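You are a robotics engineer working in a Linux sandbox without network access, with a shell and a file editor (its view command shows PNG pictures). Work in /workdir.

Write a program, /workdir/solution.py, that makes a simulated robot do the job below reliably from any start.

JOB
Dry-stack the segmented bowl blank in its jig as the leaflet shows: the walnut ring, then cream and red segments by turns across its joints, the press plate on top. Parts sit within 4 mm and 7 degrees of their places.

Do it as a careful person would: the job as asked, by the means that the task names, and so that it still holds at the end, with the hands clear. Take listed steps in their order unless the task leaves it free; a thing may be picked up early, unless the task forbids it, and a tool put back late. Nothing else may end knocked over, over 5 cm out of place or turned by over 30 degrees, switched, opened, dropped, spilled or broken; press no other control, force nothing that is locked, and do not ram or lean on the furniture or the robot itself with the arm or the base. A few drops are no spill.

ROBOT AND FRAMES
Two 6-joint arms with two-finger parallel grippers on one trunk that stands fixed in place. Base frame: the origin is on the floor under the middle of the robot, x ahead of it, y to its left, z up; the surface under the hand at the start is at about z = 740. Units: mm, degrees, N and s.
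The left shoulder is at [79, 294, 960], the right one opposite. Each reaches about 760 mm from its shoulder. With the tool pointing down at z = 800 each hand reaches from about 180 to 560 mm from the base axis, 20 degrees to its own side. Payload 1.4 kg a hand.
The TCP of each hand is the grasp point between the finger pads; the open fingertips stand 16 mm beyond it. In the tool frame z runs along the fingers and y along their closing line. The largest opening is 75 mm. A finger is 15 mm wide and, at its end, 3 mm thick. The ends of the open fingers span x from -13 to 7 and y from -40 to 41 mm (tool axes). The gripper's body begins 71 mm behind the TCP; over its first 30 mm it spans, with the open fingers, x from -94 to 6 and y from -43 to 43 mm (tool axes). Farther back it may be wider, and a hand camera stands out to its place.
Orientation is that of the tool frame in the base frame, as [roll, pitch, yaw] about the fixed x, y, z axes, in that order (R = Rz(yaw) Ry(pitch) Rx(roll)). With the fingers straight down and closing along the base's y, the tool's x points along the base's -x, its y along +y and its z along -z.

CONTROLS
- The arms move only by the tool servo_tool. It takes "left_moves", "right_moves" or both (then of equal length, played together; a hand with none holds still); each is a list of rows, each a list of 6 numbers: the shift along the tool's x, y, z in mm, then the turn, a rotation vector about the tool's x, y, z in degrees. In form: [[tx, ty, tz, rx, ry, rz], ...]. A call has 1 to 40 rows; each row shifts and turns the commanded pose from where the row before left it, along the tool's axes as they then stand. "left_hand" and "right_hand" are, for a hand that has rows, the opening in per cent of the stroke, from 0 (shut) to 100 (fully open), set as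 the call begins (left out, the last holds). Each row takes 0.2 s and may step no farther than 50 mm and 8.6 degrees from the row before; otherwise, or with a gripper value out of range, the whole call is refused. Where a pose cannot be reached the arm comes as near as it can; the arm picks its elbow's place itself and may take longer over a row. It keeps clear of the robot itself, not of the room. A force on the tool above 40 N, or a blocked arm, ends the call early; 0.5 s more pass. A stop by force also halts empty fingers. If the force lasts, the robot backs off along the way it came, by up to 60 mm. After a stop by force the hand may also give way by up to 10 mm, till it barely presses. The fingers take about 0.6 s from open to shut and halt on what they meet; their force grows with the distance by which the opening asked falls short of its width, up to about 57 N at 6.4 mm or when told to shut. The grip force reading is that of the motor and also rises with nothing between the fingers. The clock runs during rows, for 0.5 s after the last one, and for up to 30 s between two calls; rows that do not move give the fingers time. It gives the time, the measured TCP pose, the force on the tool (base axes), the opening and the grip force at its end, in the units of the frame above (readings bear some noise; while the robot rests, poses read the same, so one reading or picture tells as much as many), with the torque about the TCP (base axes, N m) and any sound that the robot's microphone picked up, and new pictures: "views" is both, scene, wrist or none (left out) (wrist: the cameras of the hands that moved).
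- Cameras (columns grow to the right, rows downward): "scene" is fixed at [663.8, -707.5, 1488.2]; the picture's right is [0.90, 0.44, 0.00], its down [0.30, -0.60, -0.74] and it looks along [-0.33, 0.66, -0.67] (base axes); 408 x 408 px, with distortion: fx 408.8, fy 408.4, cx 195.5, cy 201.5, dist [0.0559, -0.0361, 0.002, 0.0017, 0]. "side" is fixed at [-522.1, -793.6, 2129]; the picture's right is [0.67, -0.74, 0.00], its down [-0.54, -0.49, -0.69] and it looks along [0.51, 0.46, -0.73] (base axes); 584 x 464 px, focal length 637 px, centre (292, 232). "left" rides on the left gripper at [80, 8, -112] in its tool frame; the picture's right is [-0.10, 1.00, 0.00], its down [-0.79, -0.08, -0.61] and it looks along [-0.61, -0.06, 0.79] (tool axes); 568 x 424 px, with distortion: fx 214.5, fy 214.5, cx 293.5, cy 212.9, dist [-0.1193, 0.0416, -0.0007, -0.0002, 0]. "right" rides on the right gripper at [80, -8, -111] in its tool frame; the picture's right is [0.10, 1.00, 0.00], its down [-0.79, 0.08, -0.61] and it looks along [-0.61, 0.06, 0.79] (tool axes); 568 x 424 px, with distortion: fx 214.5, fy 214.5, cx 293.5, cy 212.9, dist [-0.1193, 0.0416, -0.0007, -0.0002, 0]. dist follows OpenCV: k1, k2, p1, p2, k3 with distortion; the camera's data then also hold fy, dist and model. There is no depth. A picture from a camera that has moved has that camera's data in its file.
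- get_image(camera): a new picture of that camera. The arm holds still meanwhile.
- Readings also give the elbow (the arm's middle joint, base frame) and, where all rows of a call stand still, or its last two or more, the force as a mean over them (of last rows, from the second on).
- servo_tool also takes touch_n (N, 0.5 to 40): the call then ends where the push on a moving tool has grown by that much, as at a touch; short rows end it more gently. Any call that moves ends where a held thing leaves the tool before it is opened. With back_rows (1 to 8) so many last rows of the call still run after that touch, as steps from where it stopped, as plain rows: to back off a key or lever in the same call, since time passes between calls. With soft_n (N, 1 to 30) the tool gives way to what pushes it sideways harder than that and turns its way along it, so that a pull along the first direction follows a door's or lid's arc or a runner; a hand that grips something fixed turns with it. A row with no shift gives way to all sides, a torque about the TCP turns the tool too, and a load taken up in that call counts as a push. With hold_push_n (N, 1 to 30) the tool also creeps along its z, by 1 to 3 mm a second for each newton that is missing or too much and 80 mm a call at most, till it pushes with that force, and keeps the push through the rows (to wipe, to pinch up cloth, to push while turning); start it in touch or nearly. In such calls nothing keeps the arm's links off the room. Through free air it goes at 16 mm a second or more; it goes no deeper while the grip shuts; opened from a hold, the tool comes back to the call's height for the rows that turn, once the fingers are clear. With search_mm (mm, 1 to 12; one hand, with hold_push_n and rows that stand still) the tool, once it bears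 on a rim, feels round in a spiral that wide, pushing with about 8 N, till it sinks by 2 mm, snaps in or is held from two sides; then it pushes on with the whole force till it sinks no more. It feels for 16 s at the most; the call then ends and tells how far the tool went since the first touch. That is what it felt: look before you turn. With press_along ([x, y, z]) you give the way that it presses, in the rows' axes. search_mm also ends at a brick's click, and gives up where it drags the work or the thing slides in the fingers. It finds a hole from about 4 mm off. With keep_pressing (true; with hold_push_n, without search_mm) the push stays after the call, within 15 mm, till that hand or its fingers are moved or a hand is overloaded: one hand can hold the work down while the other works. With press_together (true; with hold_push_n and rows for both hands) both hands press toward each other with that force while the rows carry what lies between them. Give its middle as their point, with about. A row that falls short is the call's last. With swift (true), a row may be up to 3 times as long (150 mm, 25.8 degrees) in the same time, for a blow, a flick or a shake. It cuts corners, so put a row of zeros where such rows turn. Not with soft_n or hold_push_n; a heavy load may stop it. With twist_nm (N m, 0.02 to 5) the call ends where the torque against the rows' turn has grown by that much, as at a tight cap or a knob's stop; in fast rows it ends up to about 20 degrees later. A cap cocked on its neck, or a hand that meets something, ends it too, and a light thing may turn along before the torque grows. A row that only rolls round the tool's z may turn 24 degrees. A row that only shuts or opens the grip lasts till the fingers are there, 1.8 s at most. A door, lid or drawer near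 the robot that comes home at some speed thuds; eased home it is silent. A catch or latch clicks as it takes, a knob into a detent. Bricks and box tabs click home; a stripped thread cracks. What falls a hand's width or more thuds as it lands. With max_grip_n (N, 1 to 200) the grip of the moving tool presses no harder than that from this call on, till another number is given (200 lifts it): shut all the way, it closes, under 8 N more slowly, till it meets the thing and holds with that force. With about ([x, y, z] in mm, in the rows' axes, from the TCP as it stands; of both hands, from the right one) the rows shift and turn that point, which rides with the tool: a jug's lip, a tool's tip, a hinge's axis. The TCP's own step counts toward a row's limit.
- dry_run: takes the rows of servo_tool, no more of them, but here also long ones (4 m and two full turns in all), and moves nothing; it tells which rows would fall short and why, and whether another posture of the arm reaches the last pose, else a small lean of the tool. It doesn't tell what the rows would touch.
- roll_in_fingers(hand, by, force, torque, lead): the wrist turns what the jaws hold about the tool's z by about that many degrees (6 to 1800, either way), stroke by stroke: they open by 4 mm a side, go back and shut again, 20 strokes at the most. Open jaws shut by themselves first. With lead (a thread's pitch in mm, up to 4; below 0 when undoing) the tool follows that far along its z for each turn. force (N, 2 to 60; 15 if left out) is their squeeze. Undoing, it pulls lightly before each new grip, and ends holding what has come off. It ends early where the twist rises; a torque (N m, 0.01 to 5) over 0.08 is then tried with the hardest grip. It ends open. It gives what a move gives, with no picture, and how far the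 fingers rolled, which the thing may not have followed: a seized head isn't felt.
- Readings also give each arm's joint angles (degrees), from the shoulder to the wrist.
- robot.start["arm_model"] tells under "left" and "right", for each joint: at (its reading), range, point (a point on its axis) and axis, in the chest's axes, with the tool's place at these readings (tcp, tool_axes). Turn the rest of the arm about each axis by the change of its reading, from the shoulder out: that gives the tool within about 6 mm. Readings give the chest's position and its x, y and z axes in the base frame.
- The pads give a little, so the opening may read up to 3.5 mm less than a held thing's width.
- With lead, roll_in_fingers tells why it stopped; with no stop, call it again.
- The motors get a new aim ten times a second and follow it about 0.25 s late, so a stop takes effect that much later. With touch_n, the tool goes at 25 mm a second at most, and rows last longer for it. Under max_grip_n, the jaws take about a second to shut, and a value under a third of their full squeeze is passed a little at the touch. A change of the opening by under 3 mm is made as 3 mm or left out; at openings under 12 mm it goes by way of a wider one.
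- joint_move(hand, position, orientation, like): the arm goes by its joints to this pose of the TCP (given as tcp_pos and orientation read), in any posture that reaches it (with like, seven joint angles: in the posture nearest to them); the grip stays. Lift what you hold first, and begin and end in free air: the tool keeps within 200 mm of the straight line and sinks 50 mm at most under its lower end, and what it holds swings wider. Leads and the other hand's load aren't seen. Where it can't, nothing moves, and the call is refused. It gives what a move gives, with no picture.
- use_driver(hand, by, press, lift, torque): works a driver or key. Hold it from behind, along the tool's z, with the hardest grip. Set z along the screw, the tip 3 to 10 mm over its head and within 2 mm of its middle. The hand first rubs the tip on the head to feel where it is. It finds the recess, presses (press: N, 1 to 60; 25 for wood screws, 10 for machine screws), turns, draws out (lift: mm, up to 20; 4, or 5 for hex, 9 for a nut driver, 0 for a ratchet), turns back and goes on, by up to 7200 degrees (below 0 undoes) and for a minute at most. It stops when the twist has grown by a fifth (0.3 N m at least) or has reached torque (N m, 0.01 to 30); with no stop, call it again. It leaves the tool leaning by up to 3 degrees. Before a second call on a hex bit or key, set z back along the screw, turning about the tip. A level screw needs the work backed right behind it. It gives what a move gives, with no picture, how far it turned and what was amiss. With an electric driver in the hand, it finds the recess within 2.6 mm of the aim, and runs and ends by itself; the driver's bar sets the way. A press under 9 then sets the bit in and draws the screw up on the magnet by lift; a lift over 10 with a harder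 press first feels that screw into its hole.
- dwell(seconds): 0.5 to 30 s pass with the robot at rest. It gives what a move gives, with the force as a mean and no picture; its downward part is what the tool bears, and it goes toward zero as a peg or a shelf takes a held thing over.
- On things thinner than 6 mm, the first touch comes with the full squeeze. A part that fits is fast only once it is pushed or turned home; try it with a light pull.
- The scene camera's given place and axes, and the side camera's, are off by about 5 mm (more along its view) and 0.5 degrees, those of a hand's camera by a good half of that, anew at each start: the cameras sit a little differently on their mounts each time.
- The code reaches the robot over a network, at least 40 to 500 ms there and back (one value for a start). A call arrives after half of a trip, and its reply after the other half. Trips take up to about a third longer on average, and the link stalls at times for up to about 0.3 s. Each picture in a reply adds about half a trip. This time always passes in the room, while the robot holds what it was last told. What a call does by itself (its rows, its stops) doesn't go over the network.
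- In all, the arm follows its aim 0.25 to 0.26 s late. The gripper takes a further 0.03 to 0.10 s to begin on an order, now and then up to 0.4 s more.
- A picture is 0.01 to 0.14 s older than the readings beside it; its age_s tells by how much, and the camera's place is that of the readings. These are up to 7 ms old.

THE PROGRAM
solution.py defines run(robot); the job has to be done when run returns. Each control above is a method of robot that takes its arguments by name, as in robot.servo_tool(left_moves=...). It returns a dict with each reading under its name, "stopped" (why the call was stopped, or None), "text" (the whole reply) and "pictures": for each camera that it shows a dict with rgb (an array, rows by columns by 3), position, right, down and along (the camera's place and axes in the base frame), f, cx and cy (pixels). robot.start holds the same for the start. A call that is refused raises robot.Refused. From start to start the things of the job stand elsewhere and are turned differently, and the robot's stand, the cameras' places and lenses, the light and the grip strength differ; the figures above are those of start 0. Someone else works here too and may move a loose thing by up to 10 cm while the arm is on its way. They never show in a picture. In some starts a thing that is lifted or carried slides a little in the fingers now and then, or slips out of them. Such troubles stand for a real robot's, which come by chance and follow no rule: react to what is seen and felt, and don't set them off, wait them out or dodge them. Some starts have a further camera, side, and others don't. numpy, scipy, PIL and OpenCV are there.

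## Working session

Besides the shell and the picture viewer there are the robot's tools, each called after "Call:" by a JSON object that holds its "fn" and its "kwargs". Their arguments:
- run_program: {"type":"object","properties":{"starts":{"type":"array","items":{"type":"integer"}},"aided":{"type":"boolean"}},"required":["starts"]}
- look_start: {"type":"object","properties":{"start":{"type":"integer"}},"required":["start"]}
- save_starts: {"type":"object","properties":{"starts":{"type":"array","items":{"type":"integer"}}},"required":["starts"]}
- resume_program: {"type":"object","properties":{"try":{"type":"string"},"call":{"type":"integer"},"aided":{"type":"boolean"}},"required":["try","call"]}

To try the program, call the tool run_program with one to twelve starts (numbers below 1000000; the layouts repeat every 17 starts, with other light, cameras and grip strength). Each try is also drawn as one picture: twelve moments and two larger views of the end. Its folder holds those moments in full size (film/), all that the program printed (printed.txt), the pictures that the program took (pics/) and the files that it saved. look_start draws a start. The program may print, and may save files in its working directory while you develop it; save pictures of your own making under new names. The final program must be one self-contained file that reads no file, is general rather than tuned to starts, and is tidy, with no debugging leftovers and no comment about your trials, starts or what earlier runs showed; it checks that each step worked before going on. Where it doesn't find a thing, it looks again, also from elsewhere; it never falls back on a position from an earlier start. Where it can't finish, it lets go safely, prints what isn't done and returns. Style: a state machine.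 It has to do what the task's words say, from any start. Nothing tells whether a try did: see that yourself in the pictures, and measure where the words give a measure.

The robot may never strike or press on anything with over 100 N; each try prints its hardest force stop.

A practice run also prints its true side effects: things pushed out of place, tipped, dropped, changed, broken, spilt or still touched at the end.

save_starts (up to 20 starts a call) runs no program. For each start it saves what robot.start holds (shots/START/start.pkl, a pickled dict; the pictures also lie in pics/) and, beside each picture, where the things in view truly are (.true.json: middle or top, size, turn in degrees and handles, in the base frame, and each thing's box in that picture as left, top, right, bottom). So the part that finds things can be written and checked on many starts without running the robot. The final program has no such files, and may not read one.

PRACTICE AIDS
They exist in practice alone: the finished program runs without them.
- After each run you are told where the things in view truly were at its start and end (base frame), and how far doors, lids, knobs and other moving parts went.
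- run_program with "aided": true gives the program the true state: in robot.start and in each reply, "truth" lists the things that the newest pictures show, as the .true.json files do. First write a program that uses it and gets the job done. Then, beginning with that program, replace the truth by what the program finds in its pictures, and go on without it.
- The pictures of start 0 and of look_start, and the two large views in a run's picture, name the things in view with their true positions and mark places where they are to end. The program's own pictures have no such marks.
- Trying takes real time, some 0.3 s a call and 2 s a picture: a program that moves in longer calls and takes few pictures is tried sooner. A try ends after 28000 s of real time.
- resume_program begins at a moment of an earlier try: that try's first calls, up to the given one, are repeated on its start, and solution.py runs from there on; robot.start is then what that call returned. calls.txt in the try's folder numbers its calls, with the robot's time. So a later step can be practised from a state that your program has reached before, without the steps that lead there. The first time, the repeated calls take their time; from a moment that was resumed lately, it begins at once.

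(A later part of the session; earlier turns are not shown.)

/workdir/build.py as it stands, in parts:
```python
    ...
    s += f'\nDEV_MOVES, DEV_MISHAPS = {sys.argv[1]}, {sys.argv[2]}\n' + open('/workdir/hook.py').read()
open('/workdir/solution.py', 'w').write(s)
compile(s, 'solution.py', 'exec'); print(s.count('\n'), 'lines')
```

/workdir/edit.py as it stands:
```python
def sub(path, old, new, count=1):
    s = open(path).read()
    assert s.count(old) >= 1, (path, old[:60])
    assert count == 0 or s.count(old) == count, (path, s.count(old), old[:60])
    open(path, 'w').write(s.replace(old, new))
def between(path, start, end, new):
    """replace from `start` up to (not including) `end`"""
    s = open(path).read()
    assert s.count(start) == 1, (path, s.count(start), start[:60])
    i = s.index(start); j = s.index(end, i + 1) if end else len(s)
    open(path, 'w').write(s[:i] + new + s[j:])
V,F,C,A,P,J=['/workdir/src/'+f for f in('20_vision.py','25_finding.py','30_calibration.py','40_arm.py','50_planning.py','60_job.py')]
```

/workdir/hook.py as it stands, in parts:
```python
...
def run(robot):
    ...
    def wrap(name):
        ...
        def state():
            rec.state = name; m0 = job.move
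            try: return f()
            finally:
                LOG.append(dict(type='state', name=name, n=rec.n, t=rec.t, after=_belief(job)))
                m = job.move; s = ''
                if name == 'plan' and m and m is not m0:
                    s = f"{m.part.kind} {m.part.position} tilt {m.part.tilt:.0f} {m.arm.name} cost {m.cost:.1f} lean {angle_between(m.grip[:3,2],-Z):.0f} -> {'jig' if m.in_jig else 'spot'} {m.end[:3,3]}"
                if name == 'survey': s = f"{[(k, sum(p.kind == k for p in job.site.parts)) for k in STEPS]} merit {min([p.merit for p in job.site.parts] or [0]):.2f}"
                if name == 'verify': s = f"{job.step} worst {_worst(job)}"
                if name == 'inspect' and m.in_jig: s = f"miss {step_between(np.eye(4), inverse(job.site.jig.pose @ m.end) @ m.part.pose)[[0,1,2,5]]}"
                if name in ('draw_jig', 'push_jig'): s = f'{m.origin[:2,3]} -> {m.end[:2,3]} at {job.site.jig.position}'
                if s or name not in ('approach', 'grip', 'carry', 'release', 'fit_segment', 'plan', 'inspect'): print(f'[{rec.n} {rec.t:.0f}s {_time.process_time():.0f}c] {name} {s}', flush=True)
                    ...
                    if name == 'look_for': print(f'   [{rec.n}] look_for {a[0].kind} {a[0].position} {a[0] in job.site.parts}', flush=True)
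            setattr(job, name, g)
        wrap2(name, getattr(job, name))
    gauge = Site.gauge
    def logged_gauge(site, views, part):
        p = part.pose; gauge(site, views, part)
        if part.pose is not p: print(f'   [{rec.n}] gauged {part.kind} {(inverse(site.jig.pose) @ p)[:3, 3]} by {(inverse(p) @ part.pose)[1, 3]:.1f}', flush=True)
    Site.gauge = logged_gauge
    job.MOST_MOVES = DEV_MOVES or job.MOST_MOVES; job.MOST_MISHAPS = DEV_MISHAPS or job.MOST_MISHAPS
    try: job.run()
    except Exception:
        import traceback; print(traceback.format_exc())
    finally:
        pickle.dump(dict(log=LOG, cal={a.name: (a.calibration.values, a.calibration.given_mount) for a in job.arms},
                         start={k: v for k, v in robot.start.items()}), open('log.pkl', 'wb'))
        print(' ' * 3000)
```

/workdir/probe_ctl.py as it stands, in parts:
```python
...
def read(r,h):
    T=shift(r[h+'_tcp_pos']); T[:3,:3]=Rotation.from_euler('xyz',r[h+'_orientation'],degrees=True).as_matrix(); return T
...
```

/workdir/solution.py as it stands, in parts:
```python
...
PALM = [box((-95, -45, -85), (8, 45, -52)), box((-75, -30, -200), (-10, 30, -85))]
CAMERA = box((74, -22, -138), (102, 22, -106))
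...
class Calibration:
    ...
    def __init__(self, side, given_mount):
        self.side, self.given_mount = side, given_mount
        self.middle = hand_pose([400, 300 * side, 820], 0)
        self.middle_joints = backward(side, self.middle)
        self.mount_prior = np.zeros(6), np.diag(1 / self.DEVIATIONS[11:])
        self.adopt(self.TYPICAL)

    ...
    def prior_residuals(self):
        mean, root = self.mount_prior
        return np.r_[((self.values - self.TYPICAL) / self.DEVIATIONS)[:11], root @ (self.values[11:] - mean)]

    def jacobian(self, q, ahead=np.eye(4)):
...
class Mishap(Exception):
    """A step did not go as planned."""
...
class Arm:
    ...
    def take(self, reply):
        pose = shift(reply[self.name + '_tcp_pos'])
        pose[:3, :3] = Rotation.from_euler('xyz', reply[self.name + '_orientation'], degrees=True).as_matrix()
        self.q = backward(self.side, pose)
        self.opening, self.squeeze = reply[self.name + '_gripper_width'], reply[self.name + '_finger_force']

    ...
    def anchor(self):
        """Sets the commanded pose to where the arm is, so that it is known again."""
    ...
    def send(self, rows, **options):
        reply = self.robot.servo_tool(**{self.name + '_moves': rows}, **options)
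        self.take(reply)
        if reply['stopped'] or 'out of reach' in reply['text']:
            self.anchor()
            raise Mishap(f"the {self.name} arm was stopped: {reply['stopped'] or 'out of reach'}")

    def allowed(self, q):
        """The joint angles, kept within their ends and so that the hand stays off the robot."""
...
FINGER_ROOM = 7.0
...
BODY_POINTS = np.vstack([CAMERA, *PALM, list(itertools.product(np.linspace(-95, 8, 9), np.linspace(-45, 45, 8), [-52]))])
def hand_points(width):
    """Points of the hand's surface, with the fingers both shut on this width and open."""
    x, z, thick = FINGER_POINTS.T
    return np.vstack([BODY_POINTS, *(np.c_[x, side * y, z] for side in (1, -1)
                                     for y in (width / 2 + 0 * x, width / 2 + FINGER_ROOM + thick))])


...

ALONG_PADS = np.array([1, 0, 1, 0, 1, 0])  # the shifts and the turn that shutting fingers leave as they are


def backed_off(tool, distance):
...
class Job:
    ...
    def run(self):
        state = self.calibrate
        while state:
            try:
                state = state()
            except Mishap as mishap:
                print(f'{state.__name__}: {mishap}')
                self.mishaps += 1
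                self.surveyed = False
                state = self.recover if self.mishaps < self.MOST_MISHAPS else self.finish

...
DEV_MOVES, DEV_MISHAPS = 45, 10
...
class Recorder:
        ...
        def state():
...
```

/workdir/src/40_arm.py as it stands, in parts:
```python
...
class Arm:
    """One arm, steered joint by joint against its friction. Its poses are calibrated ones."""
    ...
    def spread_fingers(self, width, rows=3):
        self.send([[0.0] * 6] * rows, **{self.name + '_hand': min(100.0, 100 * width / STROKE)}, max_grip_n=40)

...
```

```bash
cd /workdir && cat src/25_finding.py
```

```text
# ---------------------------------------------------------- finding things

class Thing:
    def __init__(self, kind, pose, merit=0.0, shape=None):
        self.kind, self.pose, self.merit = kind, pose, merit
        self.shape = shape or SHAPES[kind]

    @property
    def position(self):
        return self.pose[:3, 3]

    @property
    def tilt(self):
        return angle_between(self.pose[:3, 2], Z)

    @property
    def corners(self):
        return carry(self.pose, self.shape.corners)

    def distance(self, points):
        return self.shape.distance(carry(inverse(self.pose), points))

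    def gap(self, point):
        """The level distance from its middle to a point."""
        return np.hypot(*(self.position - point)[:2])


def silhouette(view, solids):
    mask = np.zeros(view.unobstructed.shape, np.uint8)
    for corners in solids:
        if ((corners - view.eye) @ view.pose[:3, 2]).min() > 10:
            cv2.fillConvexPoly(mask, cv2.convexHull((16 * view.project(corners)).astype(np.int32)), 1, shift=4)
    return mask


def resting_turns():
    """The ways in which a segment may lie: flat, propped on something, or upright."""
    rests = [np.eye(4), turn(90 * X), turn(-90 * X), turn(90 * X) @ turn(112.5 * Z)]
    rests += [turn(tilt * direction(axis)) for tilt in (17, 30) for axis in range(0, 360, 45)]
    return np.array([turn(yaw * Z) @ rest for rest in rests for yaw in range(0, 360, 10)])


RESTING_TURNS = resting_turns()
LIES_FLAT = RESTING_TURNS[:, 2, 2] > 0.999
COMPASS = np.array([direction(angle)[:2] for angle in range(0, 360, 15)])
SEGMENT_FACES = np.array([[3, 2, 1, 0], [4, 5, 6, 7], [0, 1, 5, 4], [1, 2, 6, 5], [2, 3, 7, 6], [3, 0, 4, 7]])
UNSEEN, DOUBTFUL, CONVINCING, FAIR, SURE = 0.35, 0.53, 0.6, 0.68, 0.8  # merits


def distinct(poses, count, apart=22):
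    """The first few poses that differ from all before them."""
    chosen = []
    for pose in poses:
        if len(chosen) < count and all(np.linalg.norm(step_between(other, pose)) > apart for other in chosen):
            chosen.append(pose)
    return chosen


def patches(mask):
    """The separate patches of a mask that are large enough to be of a segment."""
    count, labels, stats, _ = cv2.connectedComponentsWithStats(
        cv2.morphologyEx(mask.astype(np.uint8), cv2.MORPH_OPEN, disc(3)), connectivity=4)
    return [(labels == label).astype(np.uint8) for label in range(1, count)
            if 100 < stats[label, cv2.CC_STAT_AREA] < 20000]


def matching_poses(view, patch, corners, height):
    """The resting poses in which the outline of these corners best matches that of the patch."""
    rays = view.rays[patch > cv2.erode(patch, disc(1))]
    sight = unit(unit(rays).mean(0))
    centre = view.eye + sight * (height - view.eye[2]) / sight[2]
    across = unit(np.cross(sight, view.pose[:3, 1]))
    screen = np.array([across, np.cross(sight, across)])

    def extents(lines):
        flat = lines @ screen.T * (np.linalg.norm(centre - view.eye) / (lines @ sight))[..., None]
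        return (flat @ COMPASS.T).max(-2)

    miss = extents(rays) - extents(centre + corners - view.eye)
    offsets = 2 * miss @ COMPASS / len(COMPASS)
    miss -= offsets @ COMPASS.T
    cost = np.hypot(miss.std(1), 0.35 * miss.mean(1)) - 0.5 * LIES_FLAT
    lines = centre + offsets @ screen - view.eye
    places = view.eye + lines * (height - view.eye[2]) / lines[:, 2:]
    return distinct([shift(places[best]) @ RESTING_TURNS[best] for best in np.argsort(cost)[:60]
                     if cost[best] < min(3.2, cost.min() + 1.2)], 5)


def face_normals(faces):
    return unit(np.cross(faces[..., 2, :] - faces[..., 0, :], faces[..., 3, :] - faces[..., 1, :]))


def resting_corners(kind):
    return np.einsum('bij,cj->bci', RESTING_TURNS[:, :3, :3], SHAPES[kind].corners)


def poses_by_outline(view, kind, patch, height):
    return matching_poses(view, patch, resting_corners(kind), height)


def poses_by_top(view, kind, patch, height):
    """Takes each plain region of the patch for a segment's upper face."""
    faces = resting_corners(kind)[:, SEGMENT_FACES]
    tops = faces[np.arange(len(faces)), face_normals(faces)[..., 2].argmax(1)]
    plain = view.smooth('edges', 0.8) @ [1, 0, 1] < 0.4
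    return [pose for region in patches(patch & plain)
            for pose in matching_poses(view, cv2.dilate(region, disc(2)), tops, height)]


def poses_by_sweep(view, kind, patch, height):
    """The poses of a flat segment, anywhere on the patch, whose top best matches the picture's edges."""
    rays = view.rays[cv2.erode(patch, disc(3)) > 0]
    places = view.eye + rays * (height + THICKNESS / 2 - view.eye[2]) / rays[:, 2:]
    centres = np.unique((places / 3).round(), axis=0) * [3, 3, 0] + height * Z
    if not 0 < len(centres) < 700:
        return []
    shape, turns = SHAPES[kind], RESTING_TURNS[LIES_FLAT]
    upper = shape.points[:, 2] > THICKNESS / 2 - 0.1
    points, tangents = (np.einsum('bij,pj->bpi', turns[:, :3, :3], v[upper]) for v in (shape.points, shape.tangents))
    middle = centres.mean(0) + points
    x, y = np.moveaxis(unit(view.project(middle + tangents) - view.project(middle)), -1, 0)
    tensor = sample(view.smooth('edges', 1.6), view.project(centres[:, None, None] + points))
    score = np.einsum('cbpk,bpk->cb', tensor, np.dstack([y * y - 0.25, -x * y, x * x - 0.25]))
    ranking = zip(*np.unravel_index(np.argsort(-score, axis=None)[:80], score.shape))
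    return distinct([shift(centres[c]) @ turns[b] for c, b in ranking], 4)


def top_up(pose):
    """A segment is the same either way up."""
    return pose if pose[2, 2] >= 0 else pose @ turn(180 * Y)


def judge(view, kind, fit, others):
    """The part as fitted, with a merit for how well its edges and its colour explain the picture."""
    if kind == 'plate':
        return judge_plate(view, fit)
    segment = Thing(kind, top_up(fit.pose))
    faces = segment.corners[SEGMENT_FACES]
    top, body = (silhouette(view, [part]) for part in (faces[face_normals(faces)[:, 2].argmax()], segment.corners))
    in_front = [thing.corners for thing in others if thing.kind == kind or thing.position[2] > segment.position[2] + 6]
    open_to_view = view.unobstructed & (silhouette(view, in_front) == 0)
    inside = (3 * cv2.erode(top, disc(1)) + cv2.erode(body, disc(1))) * open_to_view
    around = (cv2.dilate(body, disc(4)) > cv2.dilate(body, disc(1))) & open_to_view
    if inside.sum() > 40 and around.any():
        tint = view.tints[kind]
        colour = ramp(np.average(tint, weights=inside), 0.2, 0.92) - 0.3 * tint[around].mean()
        sunk = view.table - segment.corners[:, 2].min()
        segment.merit = fit.support * colour - 0.07 * ramp(segment.tilt, 4, 10) - 0.3 * ramp(sunk, 6, 14)
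    return segment


def lie_doubt(pose, level, height):
    """How far a segment may be off this pose; one that seems to lie flat is taken to."""
    tilt = 0.7 if pose[2, 2] > 0.997 else 5.0
    return spread(level, level, height, tilt, tilt, 6)


def try_pose(view, kind, pose, known):
    sight = (pose[:3, 3] - view.eye) / (pose[2, 3] - view.eye[2])
    doubt = lie_doubt(pose, 2, 1)
    doubt[:3, :3] += 6 ** 2 * np.outer(sight, sight)
    return judge(view, kind, locate(view, SHAPES[kind], pose, doubt, known), known)


def guess_segments(view, kind, known, heights, near=None):
    """Every fair reading of the patches of one colour as segments, but for the known things."""
    mask = (view.tints[kind] > 0.5) & view.workplace
    mask &= cv2.dilate(silhouette(view, [thing.corners for thing in known if thing.kind == kind]), disc(2)) == 0
    if near is not None:
        mask &= silhouette(view, [near + box((-45, -45, -15), (45, 45, 15))]) > 0
    guesses = []
    for patch in patches(mask):
        patch = cv2.dilate(patch, disc(3)) & mask
        for method, height in itertools.product((poses_by_outline, poses_by_top, poses_by_sweep), heights):
            if cv2.erode(patch, disc(3)).sum() > 20:
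                tried = [try_pose(view, kind, pose, known) for pose in method(view, kind, patch, height)]
                guesses += [guess for guess in tried if guess.merit > CONVINCING]
                explained = silhouette(view, [guess.corners for guess in tried if guess.merit > SURE])
                patch = patch & (cv2.dilate(explained, disc(2)) == 0)
    return [guess for guess in guesses if near is None or guess.gap(near) < 30]


def cross_check(views, guess, known):
    """The guess refined by all the views that show its place well; its merit is their mean."""
    pose, doubt, merits = guess.pose, lie_doubt(guess.pose, 4, 4), []
    for view in sorted(views, key=lambda view: np.linalg.norm(view.eye - guess.position)):
        if len(merits) < 4 and view.shows_all(guess.corners):
            fit = locate(view, guess.shape, pose, doubt, known)
            merits.append(judge(view, guess.kind, fit, known).merit)
            if merits[-1] > CONVINCING:
                pose, doubt = fit.pose, fit.covariance + lie_doubt(pose, 4, 4) / 9
    return Thing(guess.kind, pose, np.maximum([guess.merit, *merits], UNSEEN).mean())


def find_segments(views, kind, known, heights):
    """The segments of one kind that the views agree on, the surest first."""
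    guesses = [guess for view in views for guess in guess_segments(view, kind, known, heights)]
    guesses.sort(key=lambda guess: -guess.merit)
    poses, found = distinct([guess.pose for guess in guesses], 60, 16), []
    guesses = [guess for guess in guesses if any(guess.pose is pose for pose in poses)]
    for segment in sorted((cross_check(views, guess, known) for guess in guesses), key=lambda found: -found.merit):
        if segment.merit > CONVINCING and all(other.distance(segment.position) > 7.5 for other in [*known, *found]):
            found.append(segment)
    return found


def confirm(views, kind, pose, doubt, others, handicap=0.0):
    """The part drawn onto the nearest edges of these views; its merit is their mean."""
    fits = [refine(view, SHAPES[kind], pose, pose, doubt, others) for view in views]
    merits = np.maximum([judge(view, kind, fit, others).merit for view, fit in zip(views, fits)], UNSEEN)
    step = np.average([step_between(pose, fit.pose) for fit in fits], 0, merits ** 4)
    return Thing(kind, top_up(moved(pose, step)), merits.mean() - handicap)


def best_of(guesses):
    return max(guesses, key=lambda guess: guess.merit)


def hold_doubt(tool):
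    """How far a held part may be from where it was gripped; the pads leave it little play across them."""
    axes = np.kron(np.eye(2), tool[:3, :3])
    return axes @ spread(1.2, 0.7, 1.5, 0.5, 0.7, 0.6) @ axes.T


SLIDES = np.array([[x, 0, z, 0, swing, 0] for x in range(-12, 13) for z in range(-6, 11) for swing in range(-6, 7, 3)])


def find_slide(view, shape, hold):
    """The part's pose in the tool's frame: as gripped, unless slid or swung it explains the picture far better."""
    def oddness(fit):
        return np.linalg.norm(step_between(gripped, fit.pose) / [6, 6, 6, 12, 12, 12])

    def worth(fit):
        return fit.support * min(fit.count / firm.count, 1) - 0.04 * oddness(fit)

    gripped, doubt = view.tool @ hold, hold_doubt(view.tool)
    firm = locate(view, shape, gripped, doubt)
    if firm.support > 0.92 or firm.count < FEWEST_PIECES:
        return hold
    seeds, steps = [], SLIDES @ np.kron(np.eye(2), view.tool[:3, :3].T)
    for swing in (0, -15, 15):
        pose = moved(gripped, np.r_[0, 0, 0, swing * view.tool[:3, 1]])
        outline = Outline(view, shape, pose, ())
        if outline.count >= FEWEST_PIECES:
            score = outline.match(view, steps, 0.8) - 0.005 * np.linalg.norm(SLIDES[:, :3], axis=1)
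            seeds += distinct((moved(pose, steps[best]) for best in np.argsort(-score)[:60]), 5, 5)
    slid = max((refine(view, shape, seed, seed, 4 * doubt) for seed in seeds), key=worth)
    return inverse(view.tool) @ slid.pose if worth(slid) > firm.support + 0.07 else hold


KERNEL = CELL * np.dstack(np.meshgrid(*[np.arange(-36, 37)] * 2, indexing='ij'))
KERNEL_RADIUS = np.linalg.norm(KERNEL, axis=-1)


def ring_mean(layer, seen, inner, outer, weights=1.0):
    """For each cell, the layer's mean on a ring about it; what isn't seen counts for a little against."""
    ring = (KERNEL_RADIUS >= inner) & (KERNEL_RADIUS <= outer)
    total, share = (cv2.filter2D(image.astype(np.float32), -1, (kernel / ring.sum()).astype(np.float32),
                                 borderType=cv2.BORDER_CONSTANT)
                    for image, kernel in ((layer * seen, ring * weights), (seen, ring)))
    return total / (share + 0.25)


def peaks(score, count=3):
    for _ in range(count):
        place = GRID[np.unravel_index(score.argmax(), score.shape)]
        yield place
        score = np.where(np.linalg.norm(GRID - place, axis=-1) < 40, score.min(), score)


def loaded_jig(load):
    """The jig and what lies on it as one shape; the load's poses are in the jig's frame."""
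    things, pieces = [Thing('jig', np.eye(4)), *load], []
    for thing in things:
        shape, axes = thing.shape, thing.pose[:3, :3].T
        points = carry(thing.pose, shape.points)
        plain = [other.distance(points) > JOINT for other in things if other.shape is shape and other is not thing]
        pieces += itertools.compress(zip(points, shape.tangents @ axes, shape.normals @ axes, shape.others @ axes,
                                         shape.tints, shape.spans), np.all([np.ones(len(points)), *plain], axis=0))
    return Shape([carry(thing.pose, solid) for thing in things for solid in thing.shape.solids], pieces)


def find_turn(view, load, pose):
    """How far the jig is turned from this pose, as its load shows even where it hides the fence."""
    shape, doubt = loaded_jig(load), spread(1.5, 1.5, 1, 0.3, 0.3, 5)
    fits = [locate(view, shape, pose @ turn(yaw * Z), doubt) for yaw in (0, -14, 14, -28, 28)]
    turns = np.array([step_between(pose, fit.pose)[5] for fit in fits])
    return turns[np.argmax([fit.support for fit in fits] - 0.002 * np.abs(turns))]


def find_jig(view, last=None, load=()):
    """The fit of the jig, anywhere or round its last pose and turned nearly as it was; `load` rides on it."""
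    floor, yaw = view.table + JIG_HEIGHT, 0.0 if last is None else heading(last[:3, 0])
    fence, seen = view.overhead(view.tints['fence'], floor + FENCE_HEIGHT)
    white, _ = view.overhead(view.tints['white'], floor)
    score = ring_mean(fence, seen, 57, 72) + ring_mean(white, seen, 72, 84) - ring_mean(white, seen, 92, 106)
    if load:
        score -= 10 * (np.linalg.norm(GRID - last[:2, 3], axis=-1) > 125)
    fits = []
    for place, extra in itertools.product(peaks(score), (0, -15, 15)):
        pose = shift([*place, floor]) @ turn((yaw + extra) * Z)
        others = [Thing(thing.kind, pose @ thing.pose) for thing in load]
        doubt = spread(6, 6, 2, 0.6, 0.6, 6) if load else spread(8, 8, 8, 3, 3, 6)
        fits.append(locate(view, SHAPES['jig'], pose, doubt, others))
    best = max(fits, key=lambda fit: fit.support * min(fit.count, 90))
    if best.support < 0.75 or best.count < 45:
        return None
    best.pose = best.pose @ turn(-45 * round(step_between(turn(yaw * Z), best.pose)[5] / 45) * Z)
    if load:
        best.pose = best.pose @ turn(find_turn(view, load, best.pose) * Z)
    return best


def judge_plate(view, fit):
    top = view.project(carry(fit.pose, np.array([42 * direction(a) + PLATE_HEIGHT * Z for a in range(0, 360, 10)])))
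    shown = view.shows(top)
    wood = np.maximum(view.tints['plate'], view.tints['table'])
    colour = sample(wood, top)[shown].mean() if fit.count > 30 and shown.any() else 0.0
    return Thing('plate', fit.pose, fit.support * ramp(colour, 0.0, 0.5))


def find_plates(views):
    """The plate, found by its round edge, as a list of one or none."""
    guesses = []
    for view in views:
        height = view.table + TRAY_HEIGHT
        light, seen = view.overhead(cv2.GaussianBlur(view.image.mean(-1), (0, 0), 1), height + PLATE_HEIGHT)
        slope = np.dstack(np.gradient(light))
        slope /= np.linalg.norm(slope, axis=-1, keepdims=True) + 0.04
        score = -sum(ring_mean(slope[..., k], seen, 56, 64, unit(KERNEL)[..., k]) for k in (0, 1))
        for place in peaks(score):
            fit = locate(view, SHAPES['plate'], shift([*place, height]), spread(5, 5, 5, 2, 2, 0.1))
            guesses.append((judge_plate(view, fit), fit.count))
    plate = max(guesses, key=lambda guess: guess[0].merit * min(guess[1], 80))[0]
    return [plate] if plate.merit > CONVINCING else []


class Ground:
    """A map of the trays, and of how much level room there is at each place on them or on the table."""

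    def __init__(self, views, table):
        self.table = table
        grey, bare = (self.vote(views, tint, height) for tint, height in (('tray', TRAY_HEIGHT), ('table', 0)))
        for operation, radius in ((cv2.MORPH_OPEN, 1), (cv2.MORPH_CLOSE, 12), (cv2.MORPH_OPEN, 14)):
            grey = cv2.morphologyEx(grey, operation, disc(radius))
        trays = np.zeros_like(grey)
        for contour in cv2.findContours(grey, cv2.RETR_EXTERNAL, cv2.CHAIN_APPROX_SIMPLE)[0]:
            cv2.fillConvexPoly(trays, cv2.boxPoints(cv2.minAreaRect(contour)).round().astype(np.int32), 1)
        self.tray = cv2.dilate(trays, disc(2))
        levels = (cv2.medianBlur(bare, 5) * (1 - self.tray), cv2.erode(trays, disc(1)))
        self.room = CELL * np.max([cv2.distanceTransform(level, cv2.DIST_L2, 5) for level in levels], axis=0)

    def vote(self, views, tint, height):
        votes = 0.0
        for view in views:
            layer, seen = view.overhead(view.tints[tint], self.table + height)
            votes += seen * (layer - 0.5) / (np.sum((GRID - view.eye[:2]) ** 2, -1) + 200 ** 2) ** 2
        return (votes > 0).astype(np.uint8)

    def distance(self, points):
        cells = ((points[..., :2] - WORKPLACE[0]) / CELL).round().astype(int).clip(0, np.array(self.tray.shape) - 1)
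        return points[..., 2] - self.table - TRAY_HEIGHT * self.tray[cells[..., 0], cells[..., 1]]
```

```bash
cd /workdir && python - <<'E'
from edit import *
sub(C,"        self.mount_prior = np.zeros(6), np.diag(1 / self.DEVIATIONS[11:])\n","")
sub(C,"""        mean, root = self.mount_prior
        return np.r_[((self.values - self.TYPICAL) / self.DEVIATIONS)[:11], root @ (self.values[11:] - mean)]
""","""        return (self.values - self.TYPICAL) / self.DEVIATIONS
""")
E
cat build.py; python build.py && python - <<'E'
import ast,re,collections
s=open('/workdir/solution.py').read(); t=ast.parse(s)
names=collections.Counter(re.findall(r'[A-Za-z_]\w*',re.sub(r'""".*?"""','',s,flags=re.S)))
defs=set()
for n in ast.walk(t):
    if isinstance(n,(ast.FunctionDef,ast.ClassDef)): defs.add(n.name)
    if isinstance(n,ast.Name) and isinstance(n.ctx,ast.Store): defs.add(n.id)
    if isinstance(n,ast.Attribute) and isinstance(n.ctx,ast.Store): defs.add(n.attr)
    if isinstance(n,ast.arg): defs.add(n.arg)
print([d for d in defs if names[d]<2])
loads={n.attr for n in ast.walk(t) if isinstance(n,ast.Attribute) and isinstance(n.ctx,ast.Load)}
print([n.attr for n in ast.walk(t) if isinstance(n,ast.Attribute) and isinstance(n.ctx,ast.Store) and n.attr not in loads])
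for i,l in enumerate(s.split('\n'),1):
    if len(l)>120: print(i,l)
for f in ast.walk(t):
    if isinstance(f,ast.FunctionDef):
        st={n.id for n in ast.walk(f) if isinstance(n,ast.Name) and isinstance(n.ctx,ast.Store)}|{a.arg for a in f.args.args}
        ld={n.id for n in ast.walk(f) if isinstance(n,ast.Name) and isinstance(n.ctx,ast.Load)}
        u=st-ld-{'_','self','cls'}
        if u: print(f.name,u)
E
python -m pyflakes solution.py 2>&1 | head
```

```text
import glob, sys
s = ''.join(open(f).read() for f in sorted(glob.glob('/workdir/src/*.py')))
if len(sys.argv) > 1:
    s += f'\nDEV_MOVES, DEV_MISHAPS = {sys.argv[1]}, {sys.argv[2]}\n' + open('/workdir/hook.py').read()
open('/workdir/solution.py', 'w').write(s)
compile(s, 'solution.py', 'exec'); print(s.count('\n'), 'lines')
2114 lines
[]
[]
1279 BODY_POINTS = np.vstack([CAMERA, *PALM, list(itertools.product(np.linspace(-95, 8, 9), np.linspace(-45, 45, 8), [-52]))])
python3.13: No module named pyflakes
```

```bash
cd /workdir && python - <<'E'
from edit import *
sub(P,"BODY_POINTS = np.vstack([CAMERA, *PALM, list(itertools.product(np.linspace(-95, 8, 9), np.linspace(-45, 45, 8), [-52]))])",
"PALM_POINTS = np.array(list(itertools.product(np.linspace(-95, 8, 9), np.linspace(-45, 45, 8), [-52])))")
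sub(P,"""    return np.vstack([BODY_POINTS, *(np.c_[x, side * y, z] for side in (1, -1)
                                     for y in (width / 2 + 0 * x, width / 2 + FINGER_ROOM + thick))])
""","""    fingers = [np.c_[x, side * y, z] for side in (1, -1) for y in (width / 2 + 0 * x, width / 2 + FINGER_ROOM + thick)]
    return np.vstack([CAMERA, *PALM, PALM_POINTS, *fingers])
""")
sub(A,"""        reply = self.robot.servo_tool(**{self.name + '_moves': rows}, **options)
        self.take(reply)
""","""        try:
            reply = self.robot.servo_tool(**{self.name + '_moves': rows}, **options)
        except self.robot.Refused as refusal:
            self.anchor()
            raise Mishap(f'the {self.name} arm refused a move: {refusal}') from refusal
        self.take(reply)
""")
sub(J,"""            except Mishap as mishap:
                print(f'{state.__name__}: {mishap}')
""","""            except (Mishap, *FAILED_RECKONINGS) as mishap:
                print(f'{state.__name__}: {mishap}')
""")
sub(J,"""ALONG_PADS = np.array([1, 0, 1, 0, 1, 0])  # the shifts and the turn that shutting fingers leave as they are
""","""ALONG_PADS = np.array([1, 0, 1, 0, 1, 0])  # the shifts and the turn that shutting fingers leave as they are
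FAILED_RECKONINGS = ValueError, ArithmeticError, cv2.error  # where a picture shows too little to work with
""")
E
python build.py && cp solution.py final_a.py && sed -n '/^def run/,$p' solution.py && grep -n "#" solution.py | grep -v "^[0-9]*:# ---" | cut -c1-160
```

```text
2119 lines
def run(robot):
    Job(robot).run()
246:# A finger's sections along the tool's z: z, the x of its back edge, its thickness at the front edge.
288:JOINT = 2.0  # between like parts that lie nearer than this, no edge need show
582:UNSEEN, DOUBTFUL, CONVINCING, FAIR, SURE = 0.35, 0.53, 0.6, 0.68, 0.8  # merits
1009:SHOULDER = np.eye(6)[1]  # among the joints
1010:RISE = np.eye(6)[2]  # among the steps of a pose
1019:    SHOULDER_DRAG = np.array([0, 0.0024, 0, 0, 0, 0])  # added to both for each mm of reach
1254:AWKWARD, DETOUR, HOPELESS = 4.0, 4.0, 25.0  # costs
1264:# The leaflet's steps, each with its places in the jig's frame.
1305:SEGMENT_DEPTHS = {14.5: 0.0, 10.8: 0.7, 7.5: 2.5}  # with their costs
1698:ALONG_PADS = np.array([1, 0, 1, 0, 1, 0])  # the shifts and the turn that shutting fingers leave as they are
1699:FAILED_RECKONINGS = ValueError, ArithmeticError, cv2.error  # where a picture shows too little to work with
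1720:        self.hold = self.first_hold = None  # the held part's pose in the tool's frame: as last seen, as gripped
1738:    # ---- states
1947:    # ---- steps that states share
```

```bash
cd /workdir && sed -n '80,100p' hook.py && python - <<'E'
from edit import *
sub('/workdir/hook.py',"    job.MOST_MOVES = DEV_MOVES","""    if DEV_DROPS:
        rng = np.random.default_rng(int(abs(np.sum(robot.start['pictures']['left']['rgb'][::7, ::7].astype(int)))))
        due = dict(zip(rng.choice(np.arange(1, 24), DEV_DROPS, replace=False).tolist(), rng.uniform(0, 1.35, DEV_DROPS)))
        print('drops due', due)
        follow = Arm.follow
        def dropping_follow(arm, poses):
            share = due.get(job.moves)
            if share is not None and job.hold is not None and (rec.state == 'carry' and len(poses) > 9 if share < 1.2 else rec.state.startswith('fit')):
                del due[job.moves]; k = max(1, min(len(poses), int(share * len(poses))))
                follow(arm, poses[:k]); arm.spread_fingers(arm.opening + 6, rows=2); arm.spread_fingers(0, rows=3)
                print(f'   [{rec.n}] DROPPED {job.move.part.kind} at {(arm.pose @ job.hold)[:3, 3]} jig {job.site.jig.position}', flush=True)
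                raise Mishap('test drop')
            follow(arm, poses)
        Arm.follow = dropping_follow
    job.MOST_MOVES = DEV_MOVES""")
sub('/workdir/build.py',"DEV_MOVES, DEV_MISHAPS = {sys.argv[1]}, {sys.argv[2]}","DEV_MOVES, DEV_MISHAPS, DEV_DROPS = {sys.argv[1]}, {sys.argv[2]}, {(sys.argv + [0])[3]}")
sub('/workdir/hook.py',"                rec.state = name; m0 = job.move\n","                rec.state = name; m0 = job.move\n") if False else None
sub('/workdir/hook.py',"            try: return f()\n            finally:\n","            try: return f()\n            except FAILED_RECKONINGS:\n                import traceback; print('RECKONING', traceback.format_exc()); raise\n            finally:\n")
E
python build.py 55 14 4
```

```text
    except Exception:
        import traceback; print(traceback.format_exc())
    finally:
        pickle.dump(dict(log=LOG, cal={a.name: (a.calibration.values, a.calibration.given_mount) for a in job.arms},
                         start={k: v for k, v in robot.start.items()}), open('log.pkl', 'wb'))
        print(' ' * 3000)
2222 lines
```

Call:
{"fn": "run_program", "kwargs": {"starts": [102,103,104,107,108,111,113,114], "aided": true}}

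```text
start 102: the program ran to its end; ended at 2899 s after 996 calls; force stops 0; side effects: none; picture: runs/026_start102/film.png
truly, at the start (base frame, mm): ring jig middle [455.0, 64.0, 779.0], turned -30.0 degrees; walnut segment middle [319.0, 264.0, 758.0], turned 85.0 degrees; walnut segment middle [331.0, 390.0, 758.0], turned -93.0 degrees; walnut segment middle [320.0, 512.0, 758.0], turned -50.0 degrees; walnut segment middle [394.0, 302.0, 758.0], turned -92.0 degrees; walnut segment middle [370.0, 385.0, 758.0], turned -89.0 degrees; walnut segment middle [383.0, 509.0, 758.0], turned 55.0 degrees; walnut segment middle [444.0, 302.0, 758.0], turned 85.0 degrees; walnut segment middle [517.0, 281.0, 758.0], turned -143.0 degrees; maple segment middle [315.0, -212.0, 758.0], turned 33.0 degrees; padauk segment middle [311.0, -303.0, 758.0], turned -121.0 degrees; maple segment middle [406.0, -183.0, 758.0], turned 166.0 degrees; padauk segment middle [391.0, -356.0, 749.0], turned -89.0 degrees; maple segment middle [473.0, -156.0, 758.0], turned -96.0 degrees; padauk segment middle [473.0, -260.0, 758.0], turned -89.0 degrees; maple segment middle [537.0, -156.0, 758.0], turned -95.0 degrees
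truly, at the end (base frame, mm): ring jig middle [439.0, 72.0, 779.0], turned -28.0 degrees; walnut segment middle [395.0, 60.0, 775.0], turned -73.0 degrees; walnut segment middle [417.0, 32.0, 775.0], turned -28.0 degrees; walnut segment middle [399.0, 94.0, 775.0], turned -118.0 degrees; walnut segment middle [480.0, 51.0, 775.0], turned 62.0 degrees; walnut segment middle [425.0, 117.0, 775.0], turned 17.0 degrees; walnut segment middle [452.0, 28.0, 775.0], turned 17.0 degrees; walnut segment middle [460.0, 113.0, 775.0], turned 152.0 degrees; walnut segment middle [483.0, 87.0, 775.0], turned 106.0 degrees; maple segment middle [475.0, 30.0, 793.0], turned 36.0 degrees; padauk segment middle [386.0, 77.0, 793.0], turned -95.0 degrees; maple segment middle [404.0, 113.0, 793.0], turned -141.0 degrees; padauk segment middle [434.0, 18.0, 793.0], turned -6.0 degrees; maple segment middle [481.0, 108.0, 793.0], turned 127.0 degrees; padauk segment middle [444.0, 124.0, 793.0], turned 174.0 degrees; maple segment middle [399.0, 38.0, 793.0], turned -51.0 degrees

start 103: the simulator could not run this start; take another

start 104: the program ran to its end; ended at 2267 s after 885 calls; force stops 0; side effects: none; picture: runs/026_start104/film.png
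truly, at the start (base frame, mm): ring jig middle [387.0, 141.0, 779.0], turned 6.0 degrees; walnut segment middle [280.0, 308.0, 758.0], turned -89.0 degrees; walnut segment middle [280.0, 398.0, 758.0], turned -95.0 degrees; walnut segment middle [269.0, 463.0, 758.0], turned -180.0 degrees; walnut segment middle [328.0, 323.0, 758.0], turned -75.0 degrees; walnut segment middle [340.0, 398.0, 758.0], turned -87.0 degrees; walnut segment middle [356.0, 477.0, 758.0], turned -34.0 degrees; walnut segment middle [382.0, 336.0, 758.0], turned 79.0 degrees; walnut segment middle [450.0, 304.0, 758.0], turned 81.0 degrees; maple segment middle [262.0, -72.0, 758.0], turned 164.0 degrees; padauk segment middle [295.0, -230.0, 758.0], turned 128.0 degrees; maple segment middle [355.0, -92.0, 758.0], turned -82.0 degrees; padauk segment middle [328.0, -309.0, 749.0], turned -28.0 degrees; maple segment middle [419.0, -90.0, 758.0], turned -94.0 degrees; padauk segment middle [429.0, -257.0, 757.0], turned 92.0 degrees; maple segment middle [501.0, -119.0, 758.0], turned -8.0 degrees
truly, at the end (base frame, mm): ring jig middle [387.0, 141.0, 779.0], turned 6.0 degrees; walnut segment middle [341.0, 136.0, 775.0], turned -84.0 degrees; walnut segment middle [417.0, 177.0, 775.0], turned 141.0 degrees; walnut segment middle [391.0, 95.0, 775.0], turned 5.0 degrees; walnut segment middle [357.0, 105.0, 775.0], turned -40.0 degrees; walnut segment middle [351.0, 169.0, 775.0], turned -129.0 degrees; walnut segment middle [383.0, 187.0, 775.0], turned -174.0 degrees; walnut segment middle [433.0, 146.0, 775.0], turned 96.0 degrees; maple segment middle [362.0, 188.0, 793.0], turned -151.0 degrees; padauk segment middle [439.0, 125.0, 793.0], turned 74.0 degrees; maple segment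 middle [413.0, 94.0, 793.0], turned 28.0 degrees; padauk segment middle [402.0, 192.0, 793.0], turned 165.0 degrees; maple segment middle [341.0, 115.0, 793.0], turned -61.0 degrees; padauk segment middle [372.0, 90.0, 793.0], turned -16.0 degrees; maple segment middle [435.0, 165.0, 793.0], turned 119.0 degrees; padauk segment middle [336.0, 156.0, 793.0], turned -107.0 degrees

start 107: the program ran to its end; ended at 2700 s after 1058 calls; force stops 0; side effects: none; picture: runs/026_start107/film.png
truly, at the start (base frame, mm): ring jig middle [430.0, 122.0, 779.0], turned -90.0 degrees; walnut segment middle [302.0, 282.0, 758.0], turned 125.0 degrees; walnut segment middle [321.0, 399.0, 758.0], turned -99.0 degrees; walnut segment middle [328.0, 531.0, 758.0], turned 138.0 degrees; walnut segment middle [373.0, 273.0, 758.0], turned -126.0 degrees; walnut segment middle [376.0, 411.0, 758.0], turned 48.0 degrees; walnut segment middle [400.0, 491.0, 758.0], turned -47.0 degrees; walnut segment middle [440.0, 301.0, 758.0], turned -90.0 degrees; walnut segment middle [515.0, 292.0, 758.0], turned 174.0 degrees; maple segment middle [343.0, -93.0, 758.0], turned -84.0 degrees; padauk segment middle [318.0, -156.0, 758.0], turned 4.0 degrees; maple segment middle [407.0, -92.0, 758.0], turned -83.0 degrees; padauk segment middle [417.0, -233.0, 758.0], turned 59.0 degrees; maple segment middle [471.0, -92.0, 758.0], turned -95.0 degrees; padauk segment middle [476.0, -215.0, 758.0], turned -90.0 degrees; maple segment middle [567.0, -50.0, 758.0], turned -153.0 degrees
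truly, at the end (base frame, mm): ring jig middle [430.0, 122.0, 779.0], turned -90.0 degrees; walnut segment middle [429.0, 168.0, 775.0], turned -179.0 degrees; walnut segment middle [430.0, 77.0, 775.0], turned 1.0 degrees; walnut segment middle [384.0, 123.0, 775.0], turned -90.0 degrees; walnut segment middle [397.0, 155.0, 775.0], turned -135.0 degrees; walnut segment middle [397.0, 90.0, 775.0], turned -46.0 degrees; walnut segment middle [477.0, 123.0, 775.0], turned 90.0 degrees; walnut segment middle [464.0, 90.0, 775.0], turned 46.0 degrees; maple segment middle [452.0, 73.0, 793.0], turned 22.0 degrees; padauk segment middle [450.0, 172.0, 793.0], turned 157.0 degrees; maple segment middle [380.0, 102.0, 793.0], turned -68.0 degrees; padauk segment middle [480.0, 102.0, 793.0], turned -112.0 degrees; maple segment middle [410.0, 173.0, 793.0], turned -158.0 degrees; padauk segment middle [411.0, 72.0, 793.0], turned -22.0 degrees; maple segment middle [480.0, 142.0, 793.0], turned 113.0 degrees; padauk segment middle [382.0, 144.0, 793.0], turned -113.0 degrees

start 108: the program ran to its end; ended at 2467 s after 948 calls; force stops 0; side effects: none; picture: runs/026_start108/film.png
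truly, at the start (base frame, mm): ring jig middle [347.0, 110.0, 779.0], turned -156.0 degrees; walnut segment middle [216.0, 355.0, 758.0], turned -94.0 degrees; walnut segment middle [223.0, 445.0, 758.0], turned -100.0 degrees; walnut segment middle [230.0, 535.0, 758.0], turned -93.0 degrees; walnut segment middle [276.0, 350.0, 758.0], turned -99.0 degrees; walnut segment middle [283.0, 440.0, 758.0], turned -92.0 degrees; walnut segment middle [290.0, 530.0, 758.0], turned -98.0 degrees; walnut segment middle [351.0, 369.0, 758.0], turned 151.0 degrees; walnut segment middle [405.0, 340.0, 758.0], turned -97.0 degrees; maple segment middle [234.0, -129.0, 758.0], turned -9.0 degrees; padauk segment middle [217.0, -246.0, 758.0], turned 157.0 degrees; maple segment middle [309.0, -106.0, 758.0], turned -84.0 degrees; padauk segment middle [309.0, -210.0, 758.0], turned -90.0 degrees; maple segment middle [373.0, -106.0, 758.0], turned -96.0 degrees; padauk segment middle [397.0, -212.0, 758.0], turned 24.0 degrees; maple segment middle [437.0, -106.0, 758.0], turned -95.0 degrees
truly, at the end (base frame, mm): ring jig middle [347.0, 110.0, 779.0], turned -156.0 degrees; walnut segment middle [330.0, 67.0, 775.0], turned -22.0 degrees; walnut segment middle [366.0, 68.0, 775.0], turned 24.0 degrees; walnut segment middle [389.0, 130.0, 775.0], turned 115.0 degrees; walnut segment middle [390.0, 94.0, 775.0], turned 69.0 degrees; walnut segment middle [363.0, 154.0, 775.0], turned 160.0 degrees; walnut segment middle [305.0, 127.0, 775.0], turned -110.0 degrees; walnut segment middle [328.0, 152.0, 775.0], turned -155.0 degrees; walnut segment middle [305.0, 92.0, 775.0], turned -66.0 degrees; maple segment middle [293.0, 107.0, 793.0], turned -88.0 degrees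; padauk segment middle [384.0, 149.0, 793.0], turned -43.0 degrees; maple segment middle [349.0, 57.0, 793.0], turned 2.0 degrees; padauk segment middle [387.0, 73.0, 793.0], turned 45.0 degrees; maple segment middle [402.0, 110.0, 793.0], turned 91.0 degrees; padauk segment middle [311.0, 71.0, 793.0], turned -43.0 degrees; maple segment middle [345.0, 164.0, 793.0], turned -175.0 degrees

start 111: the program ran to its end; ended at 3905 s after 1375 calls; force stops 0; side effects: none; picture: runs/026_start111/film.png
truly, at the start (base frame, mm): ring jig middle [316.0, 142.0, 779.0], turned 67.0 degrees; walnut segment middle [193.0, 368.0, 758.0], turned -151.0 degrees; walnut segment middle [230.0, 448.0, 758.0], turned -95.0 degrees; walnut segment middle [214.0, 509.0, 758.0], turned -171.0 degrees; walnut segment middle [290.0, 358.0, 758.0], turned -94.0 degrees; walnut segment middle [290.0, 448.0, 758.0], turned -87.0 degrees; walnut segment middle [294.0, 559.0, 758.0], turned 79.0 degrees; walnut segment middle [335.0, 399.0, 758.0], turned 108.0 degrees; walnut segment middle [396.0, 401.0, 758.0], turned -33.0 degrees; maple segment middle [198.0, -111.0, 758.0], turned -99.0 degrees; padauk segment middle [184.0, -198.0, 756.0], turned 34.0 degrees; maple segment middle [301.0, -53.0, 758.0], turned -82.0 degrees; padauk segment middle [318.0, -194.0, 758.0], turned -97.0 degrees; maple segment middle [365.0, -51.0, 758.0], turned -94.0 degrees; padauk segment middle [369.0, -155.0, 758.0], turned -87.0 degrees; maple segment middle [431.0, -31.0, 758.0], turned -127.0 degrees
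truly, at the end (base frame, mm): ring jig middle [316.0, 142.0, 779.0], turned 67.0 degrees; walnut segment middle [334.0, 100.0, 775.0], turned 21.0 degrees; walnut segment middle [359.0, 124.0, 775.0], turned 67.0 degrees; walnut segment middle [334.0, 184.0, 775.0], turned 158.0 degrees; walnut segment middle [298.0, 100.0, 775.0], turned -23.0 degrees; walnut segment middle [299.0, 185.0, 775.0], turned -158.0 degrees; walnut segment middle [274.0, 125.0, 775.0], turned -68.0 degrees; maple segment middle [371.0, 142.0, 793.0], turned 89.0 degrees; padauk segment middle [279.0, 179.0, 793.0], turned -135.0 degrees; maple segment middle [264.0, 142.0, 793.0], turned -89.0 degrees; padauk segment middle [356.0, 104.0, 793.0], turned 45.0 degrees; maple segment middle [318.0, 88.0, 793.0], turned -1.0 degrees; padauk segment middle [279.0, 104.0, 793.0], turned -45.0 degrees; maple segment middle [317.0, 195.0, 793.0], turned 180.0 degrees; padauk segment middle [355.0, 180.0, 793.0], turned 134.0 degrees; press plate middle [316.0, 142.0, 822.0], turned -11.0 degrees

start 113: the simulator could not run this start; take another

start 114: the simulator could not run this start; take another
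```

```bash
cd /workdir; ls runs | grep 026; for r in 102 104 107 108 111; do echo "== $r"; grep -E -A4 "DROPPED|RECKON" runs/026_start$r/printed.txt | grep -v "recover\|^--" | sed 's/  */ /g' | cut -c1-130; grep -E "^[a-z_]+:|^The|^not" runs/026_start$r/printed.txt | sort | uniq -c; done; free -m
```

```text
026_start102
026_start103
026_start104
026_start107
026_start108
026_start111
026_start113
026_start114
== 102
 [120] DROPPED walnut at [396.1 59.6 839.7] jig [439.5 73.7 764.9]
carry: test drop
[128 359s 102c] verify walnut worst [1.1 0. 0.1 0.5]
[178 527s 410c] survey [('walnut', 8), ('cream', 4), ('red', 4), ('plate', 1)] merit 0.84
 [265] DROPPED walnut at [461.7 113.6 839.8] jig [439.7 73. 765.3]
carry: test drop
[273 796s 423c] verify walnut worst [2.4 0.3 0.2 0.8]
[298 874s 519c] survey [('walnut', 8), ('cream', 4), ('red', 4), ('plate', 1)] merit 0.77
 [472] DROPPED cream at [ 515.4 -128.2 836.8] jig [440.1 73.5 765.3]
carry: test drop
[481 1387s 554c] verify cream worst [1.1 0.2 0.3 0.7]
[506 1469s 615c] survey [('walnut', 8), ('cream', 4), ('red', 4), ('plate', 1)] merit 0.77
 [878] DROPPED red at [483.7 64.6 840.1] jig [440.4 74. 765.3]
carry: test drop
 [891] look_for cream [474.4 30.7 793. ] True
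[891 2589s 719c] verify red worst [1.7 0.4 0.6 2.2]
      1 The blank is stacked and the press plate is on.
      4 carry: test drop
== 104
 [174] DROPPED walnut at [381.8 332.8 839.1] jig [387.4 140.8 765.3]
carry: test drop
[182 379s 97c] verify walnut worst [1.2 0.2 0.1 0.8]
[207 439s 161c] survey [('walnut', 8), ('cream', 4), ('red', 4), ('plate', 1)] merit 0.88
 [510] DROPPED cream at [ 495. -116.9 835.9] jig [386.7 141.3 765.5]
carry: test drop
[518 1152s 279c] verify cream worst [1.6 0.3 0.4 1.6]
[543 1238s 330c] survey [('walnut', 8), ('cream', 4), ('red', 4), ('plate', 1)] merit 0.88
 [621] DROPPED red at [354.8 22.4 842.6] jig [387.4 141.9 765.7]
carry: test drop
[629 1490s 360c] verify red worst [1.6 0.3 0.4 1.6]
[654 1566s 383c] survey [('walnut', 8), ('cream', 4), ('red', 4), ('plate', 1)] merit 0.88
 [666] DROPPED red at [437.6 126.2 835.9] jig [386.9 140.2 765.2]
carry: test drop
[675 1661s 394c] verify red worst [1.6 0.3 0.4 1.6]
[700 1741s 412c] survey [('walnut', 8), ('cream', 4), ('red', 4), ('plate', 1)] merit 0.88
      1 The blank is stacked and the press plate is on.
      4 carry: test drop
== 107
 [139] DROPPED walnut at [418.1 195.8 842. ] jig [431.9 123.2 765.7]
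carry: test drop
[147 327s 119c] verify walnut worst [0.4 0.2 0.1 0.8]
[172 384s 293c] survey [('walnut', 8), ('cream', 4), ('red', 4), ('plate', 1)] merit 0.86
 [767] DROPPED red at [383.1 130. 837.4] jig [431.9 123.3 766.4]
carry: test drop
[776 1893s 530c] verify red worst [1.8 0.4 0.7 0.6]
[801 1967s 542c] survey [('walnut', 8), ('cream', 4), ('red', 4), ('plate', 1)] merit 0.76
 [814] DROPPED red at [318. 161.5 839.2] jig [429.6 123.2 765.4]
carry: test drop
[822 2040s 552c] verify red worst [1.6 0.5 0.8 0.6]
[847 2113s 563c] survey [('walnut', 8), ('cream', 4), ('red', 4), ('plate', 1)] merit 0.76
      1 The blank is stacked and the press plate is on.
      3 carry: test drop
      1 grip: the left arm was stopped: stopped in row 7 (left hand): the held thing left the tool; the commanded pose is now the measured one
      1 plan: no part that is needed next can be taken to its place
== 108
 [324] DROPPED walnut at [251. 408.4 839.4] jig [345.6 107.6 766.6]
carry: test drop
[332 744s 271c] verify walnut worst [0.9 0.1 0.3 1.1]
[357 818s 354c] survey [('walnut', 8), ('cream', 4), ('red', 4), ('plate', 1)] merit 0.93
 [660] DROPPED red at [310.8 68.8 842.5] jig [346.6 108.4 766.6]
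carry: test drop
[669 1673s 426c] verify red worst [1.1 0.4 0.5 0.9]
[694 1750s 458c] survey [('walnut', 8), ('cream', 4), ('red', 4), ('plate', 1)] merit 0.93
 [836] DROPPED red at [383.1 149. 839.6] jig [346.6 108.7 766.6]
carry: test drop
[844 2150s 495c] verify red worst [2.1 0.5 0.6 2.5]
[869 2229s 520c] survey [('walnut', 8), ('cream', 4), ('red', 4), ('plate', 1)] merit 0.93
      1 The blank is stacked and the press plate is on.
      3 carry: test drop
      1 grip: the fingers do not hold the walnut part
== 111
 [67] DROPPED walnut at [276.9 130.3 838.5] jig [317.9 140.5 764.9]
carry: test drop
[75 244s 94c] verify walnut worst None
[100 313s 145c] survey [('walnut', 8), ('cream', 4), ('red', 4), ('plate', 1)] merit 0.78
 [429] DROPPED walnut at [275.4 201.8 838.8] jig [317.5 140.5 765.3]
carry: test drop
[437 1199s 320c] verify walnut worst [0.9 0.2 0.3 1.2]
[462 1297s 397c] survey [('walnut', 8), ('cream', 4), ('red', 4), ('plate', 1)] merit 0.78
 [716] DROPPED red at [315.5 -41.1 839.2] jig [317.2 141.6 765.6]
carry: test drop
[724 2039s 454c] verify red worst [0.9 0.3 0.6 1.5]
[749 2122s 476c] survey [('walnut', 8), ('cream', 4), ('red', 4), ('plate', 1)] merit 0.78
 [799] DROPPED red at [337.2 -39.9 837.7] jig [317.7 142.1 765.3]
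carry: test drop
[807 2314s 495c] verify red worst [1.2 0.2 0.5 1.5]
[832 2401s 515c] survey [('walnut', 8), ('cream', 4), ('red', 4), ('plate', 1)] merit 0.78
      1 The blank is stacked and the press plate is on.
      4 carry: test drop
      1 grip: the fingers do not hold the walnut part
               total        used        free      shared  buff/cache   available
Mem:            3984         378        3488          13         360        3605
Swap:              0           0           0
```

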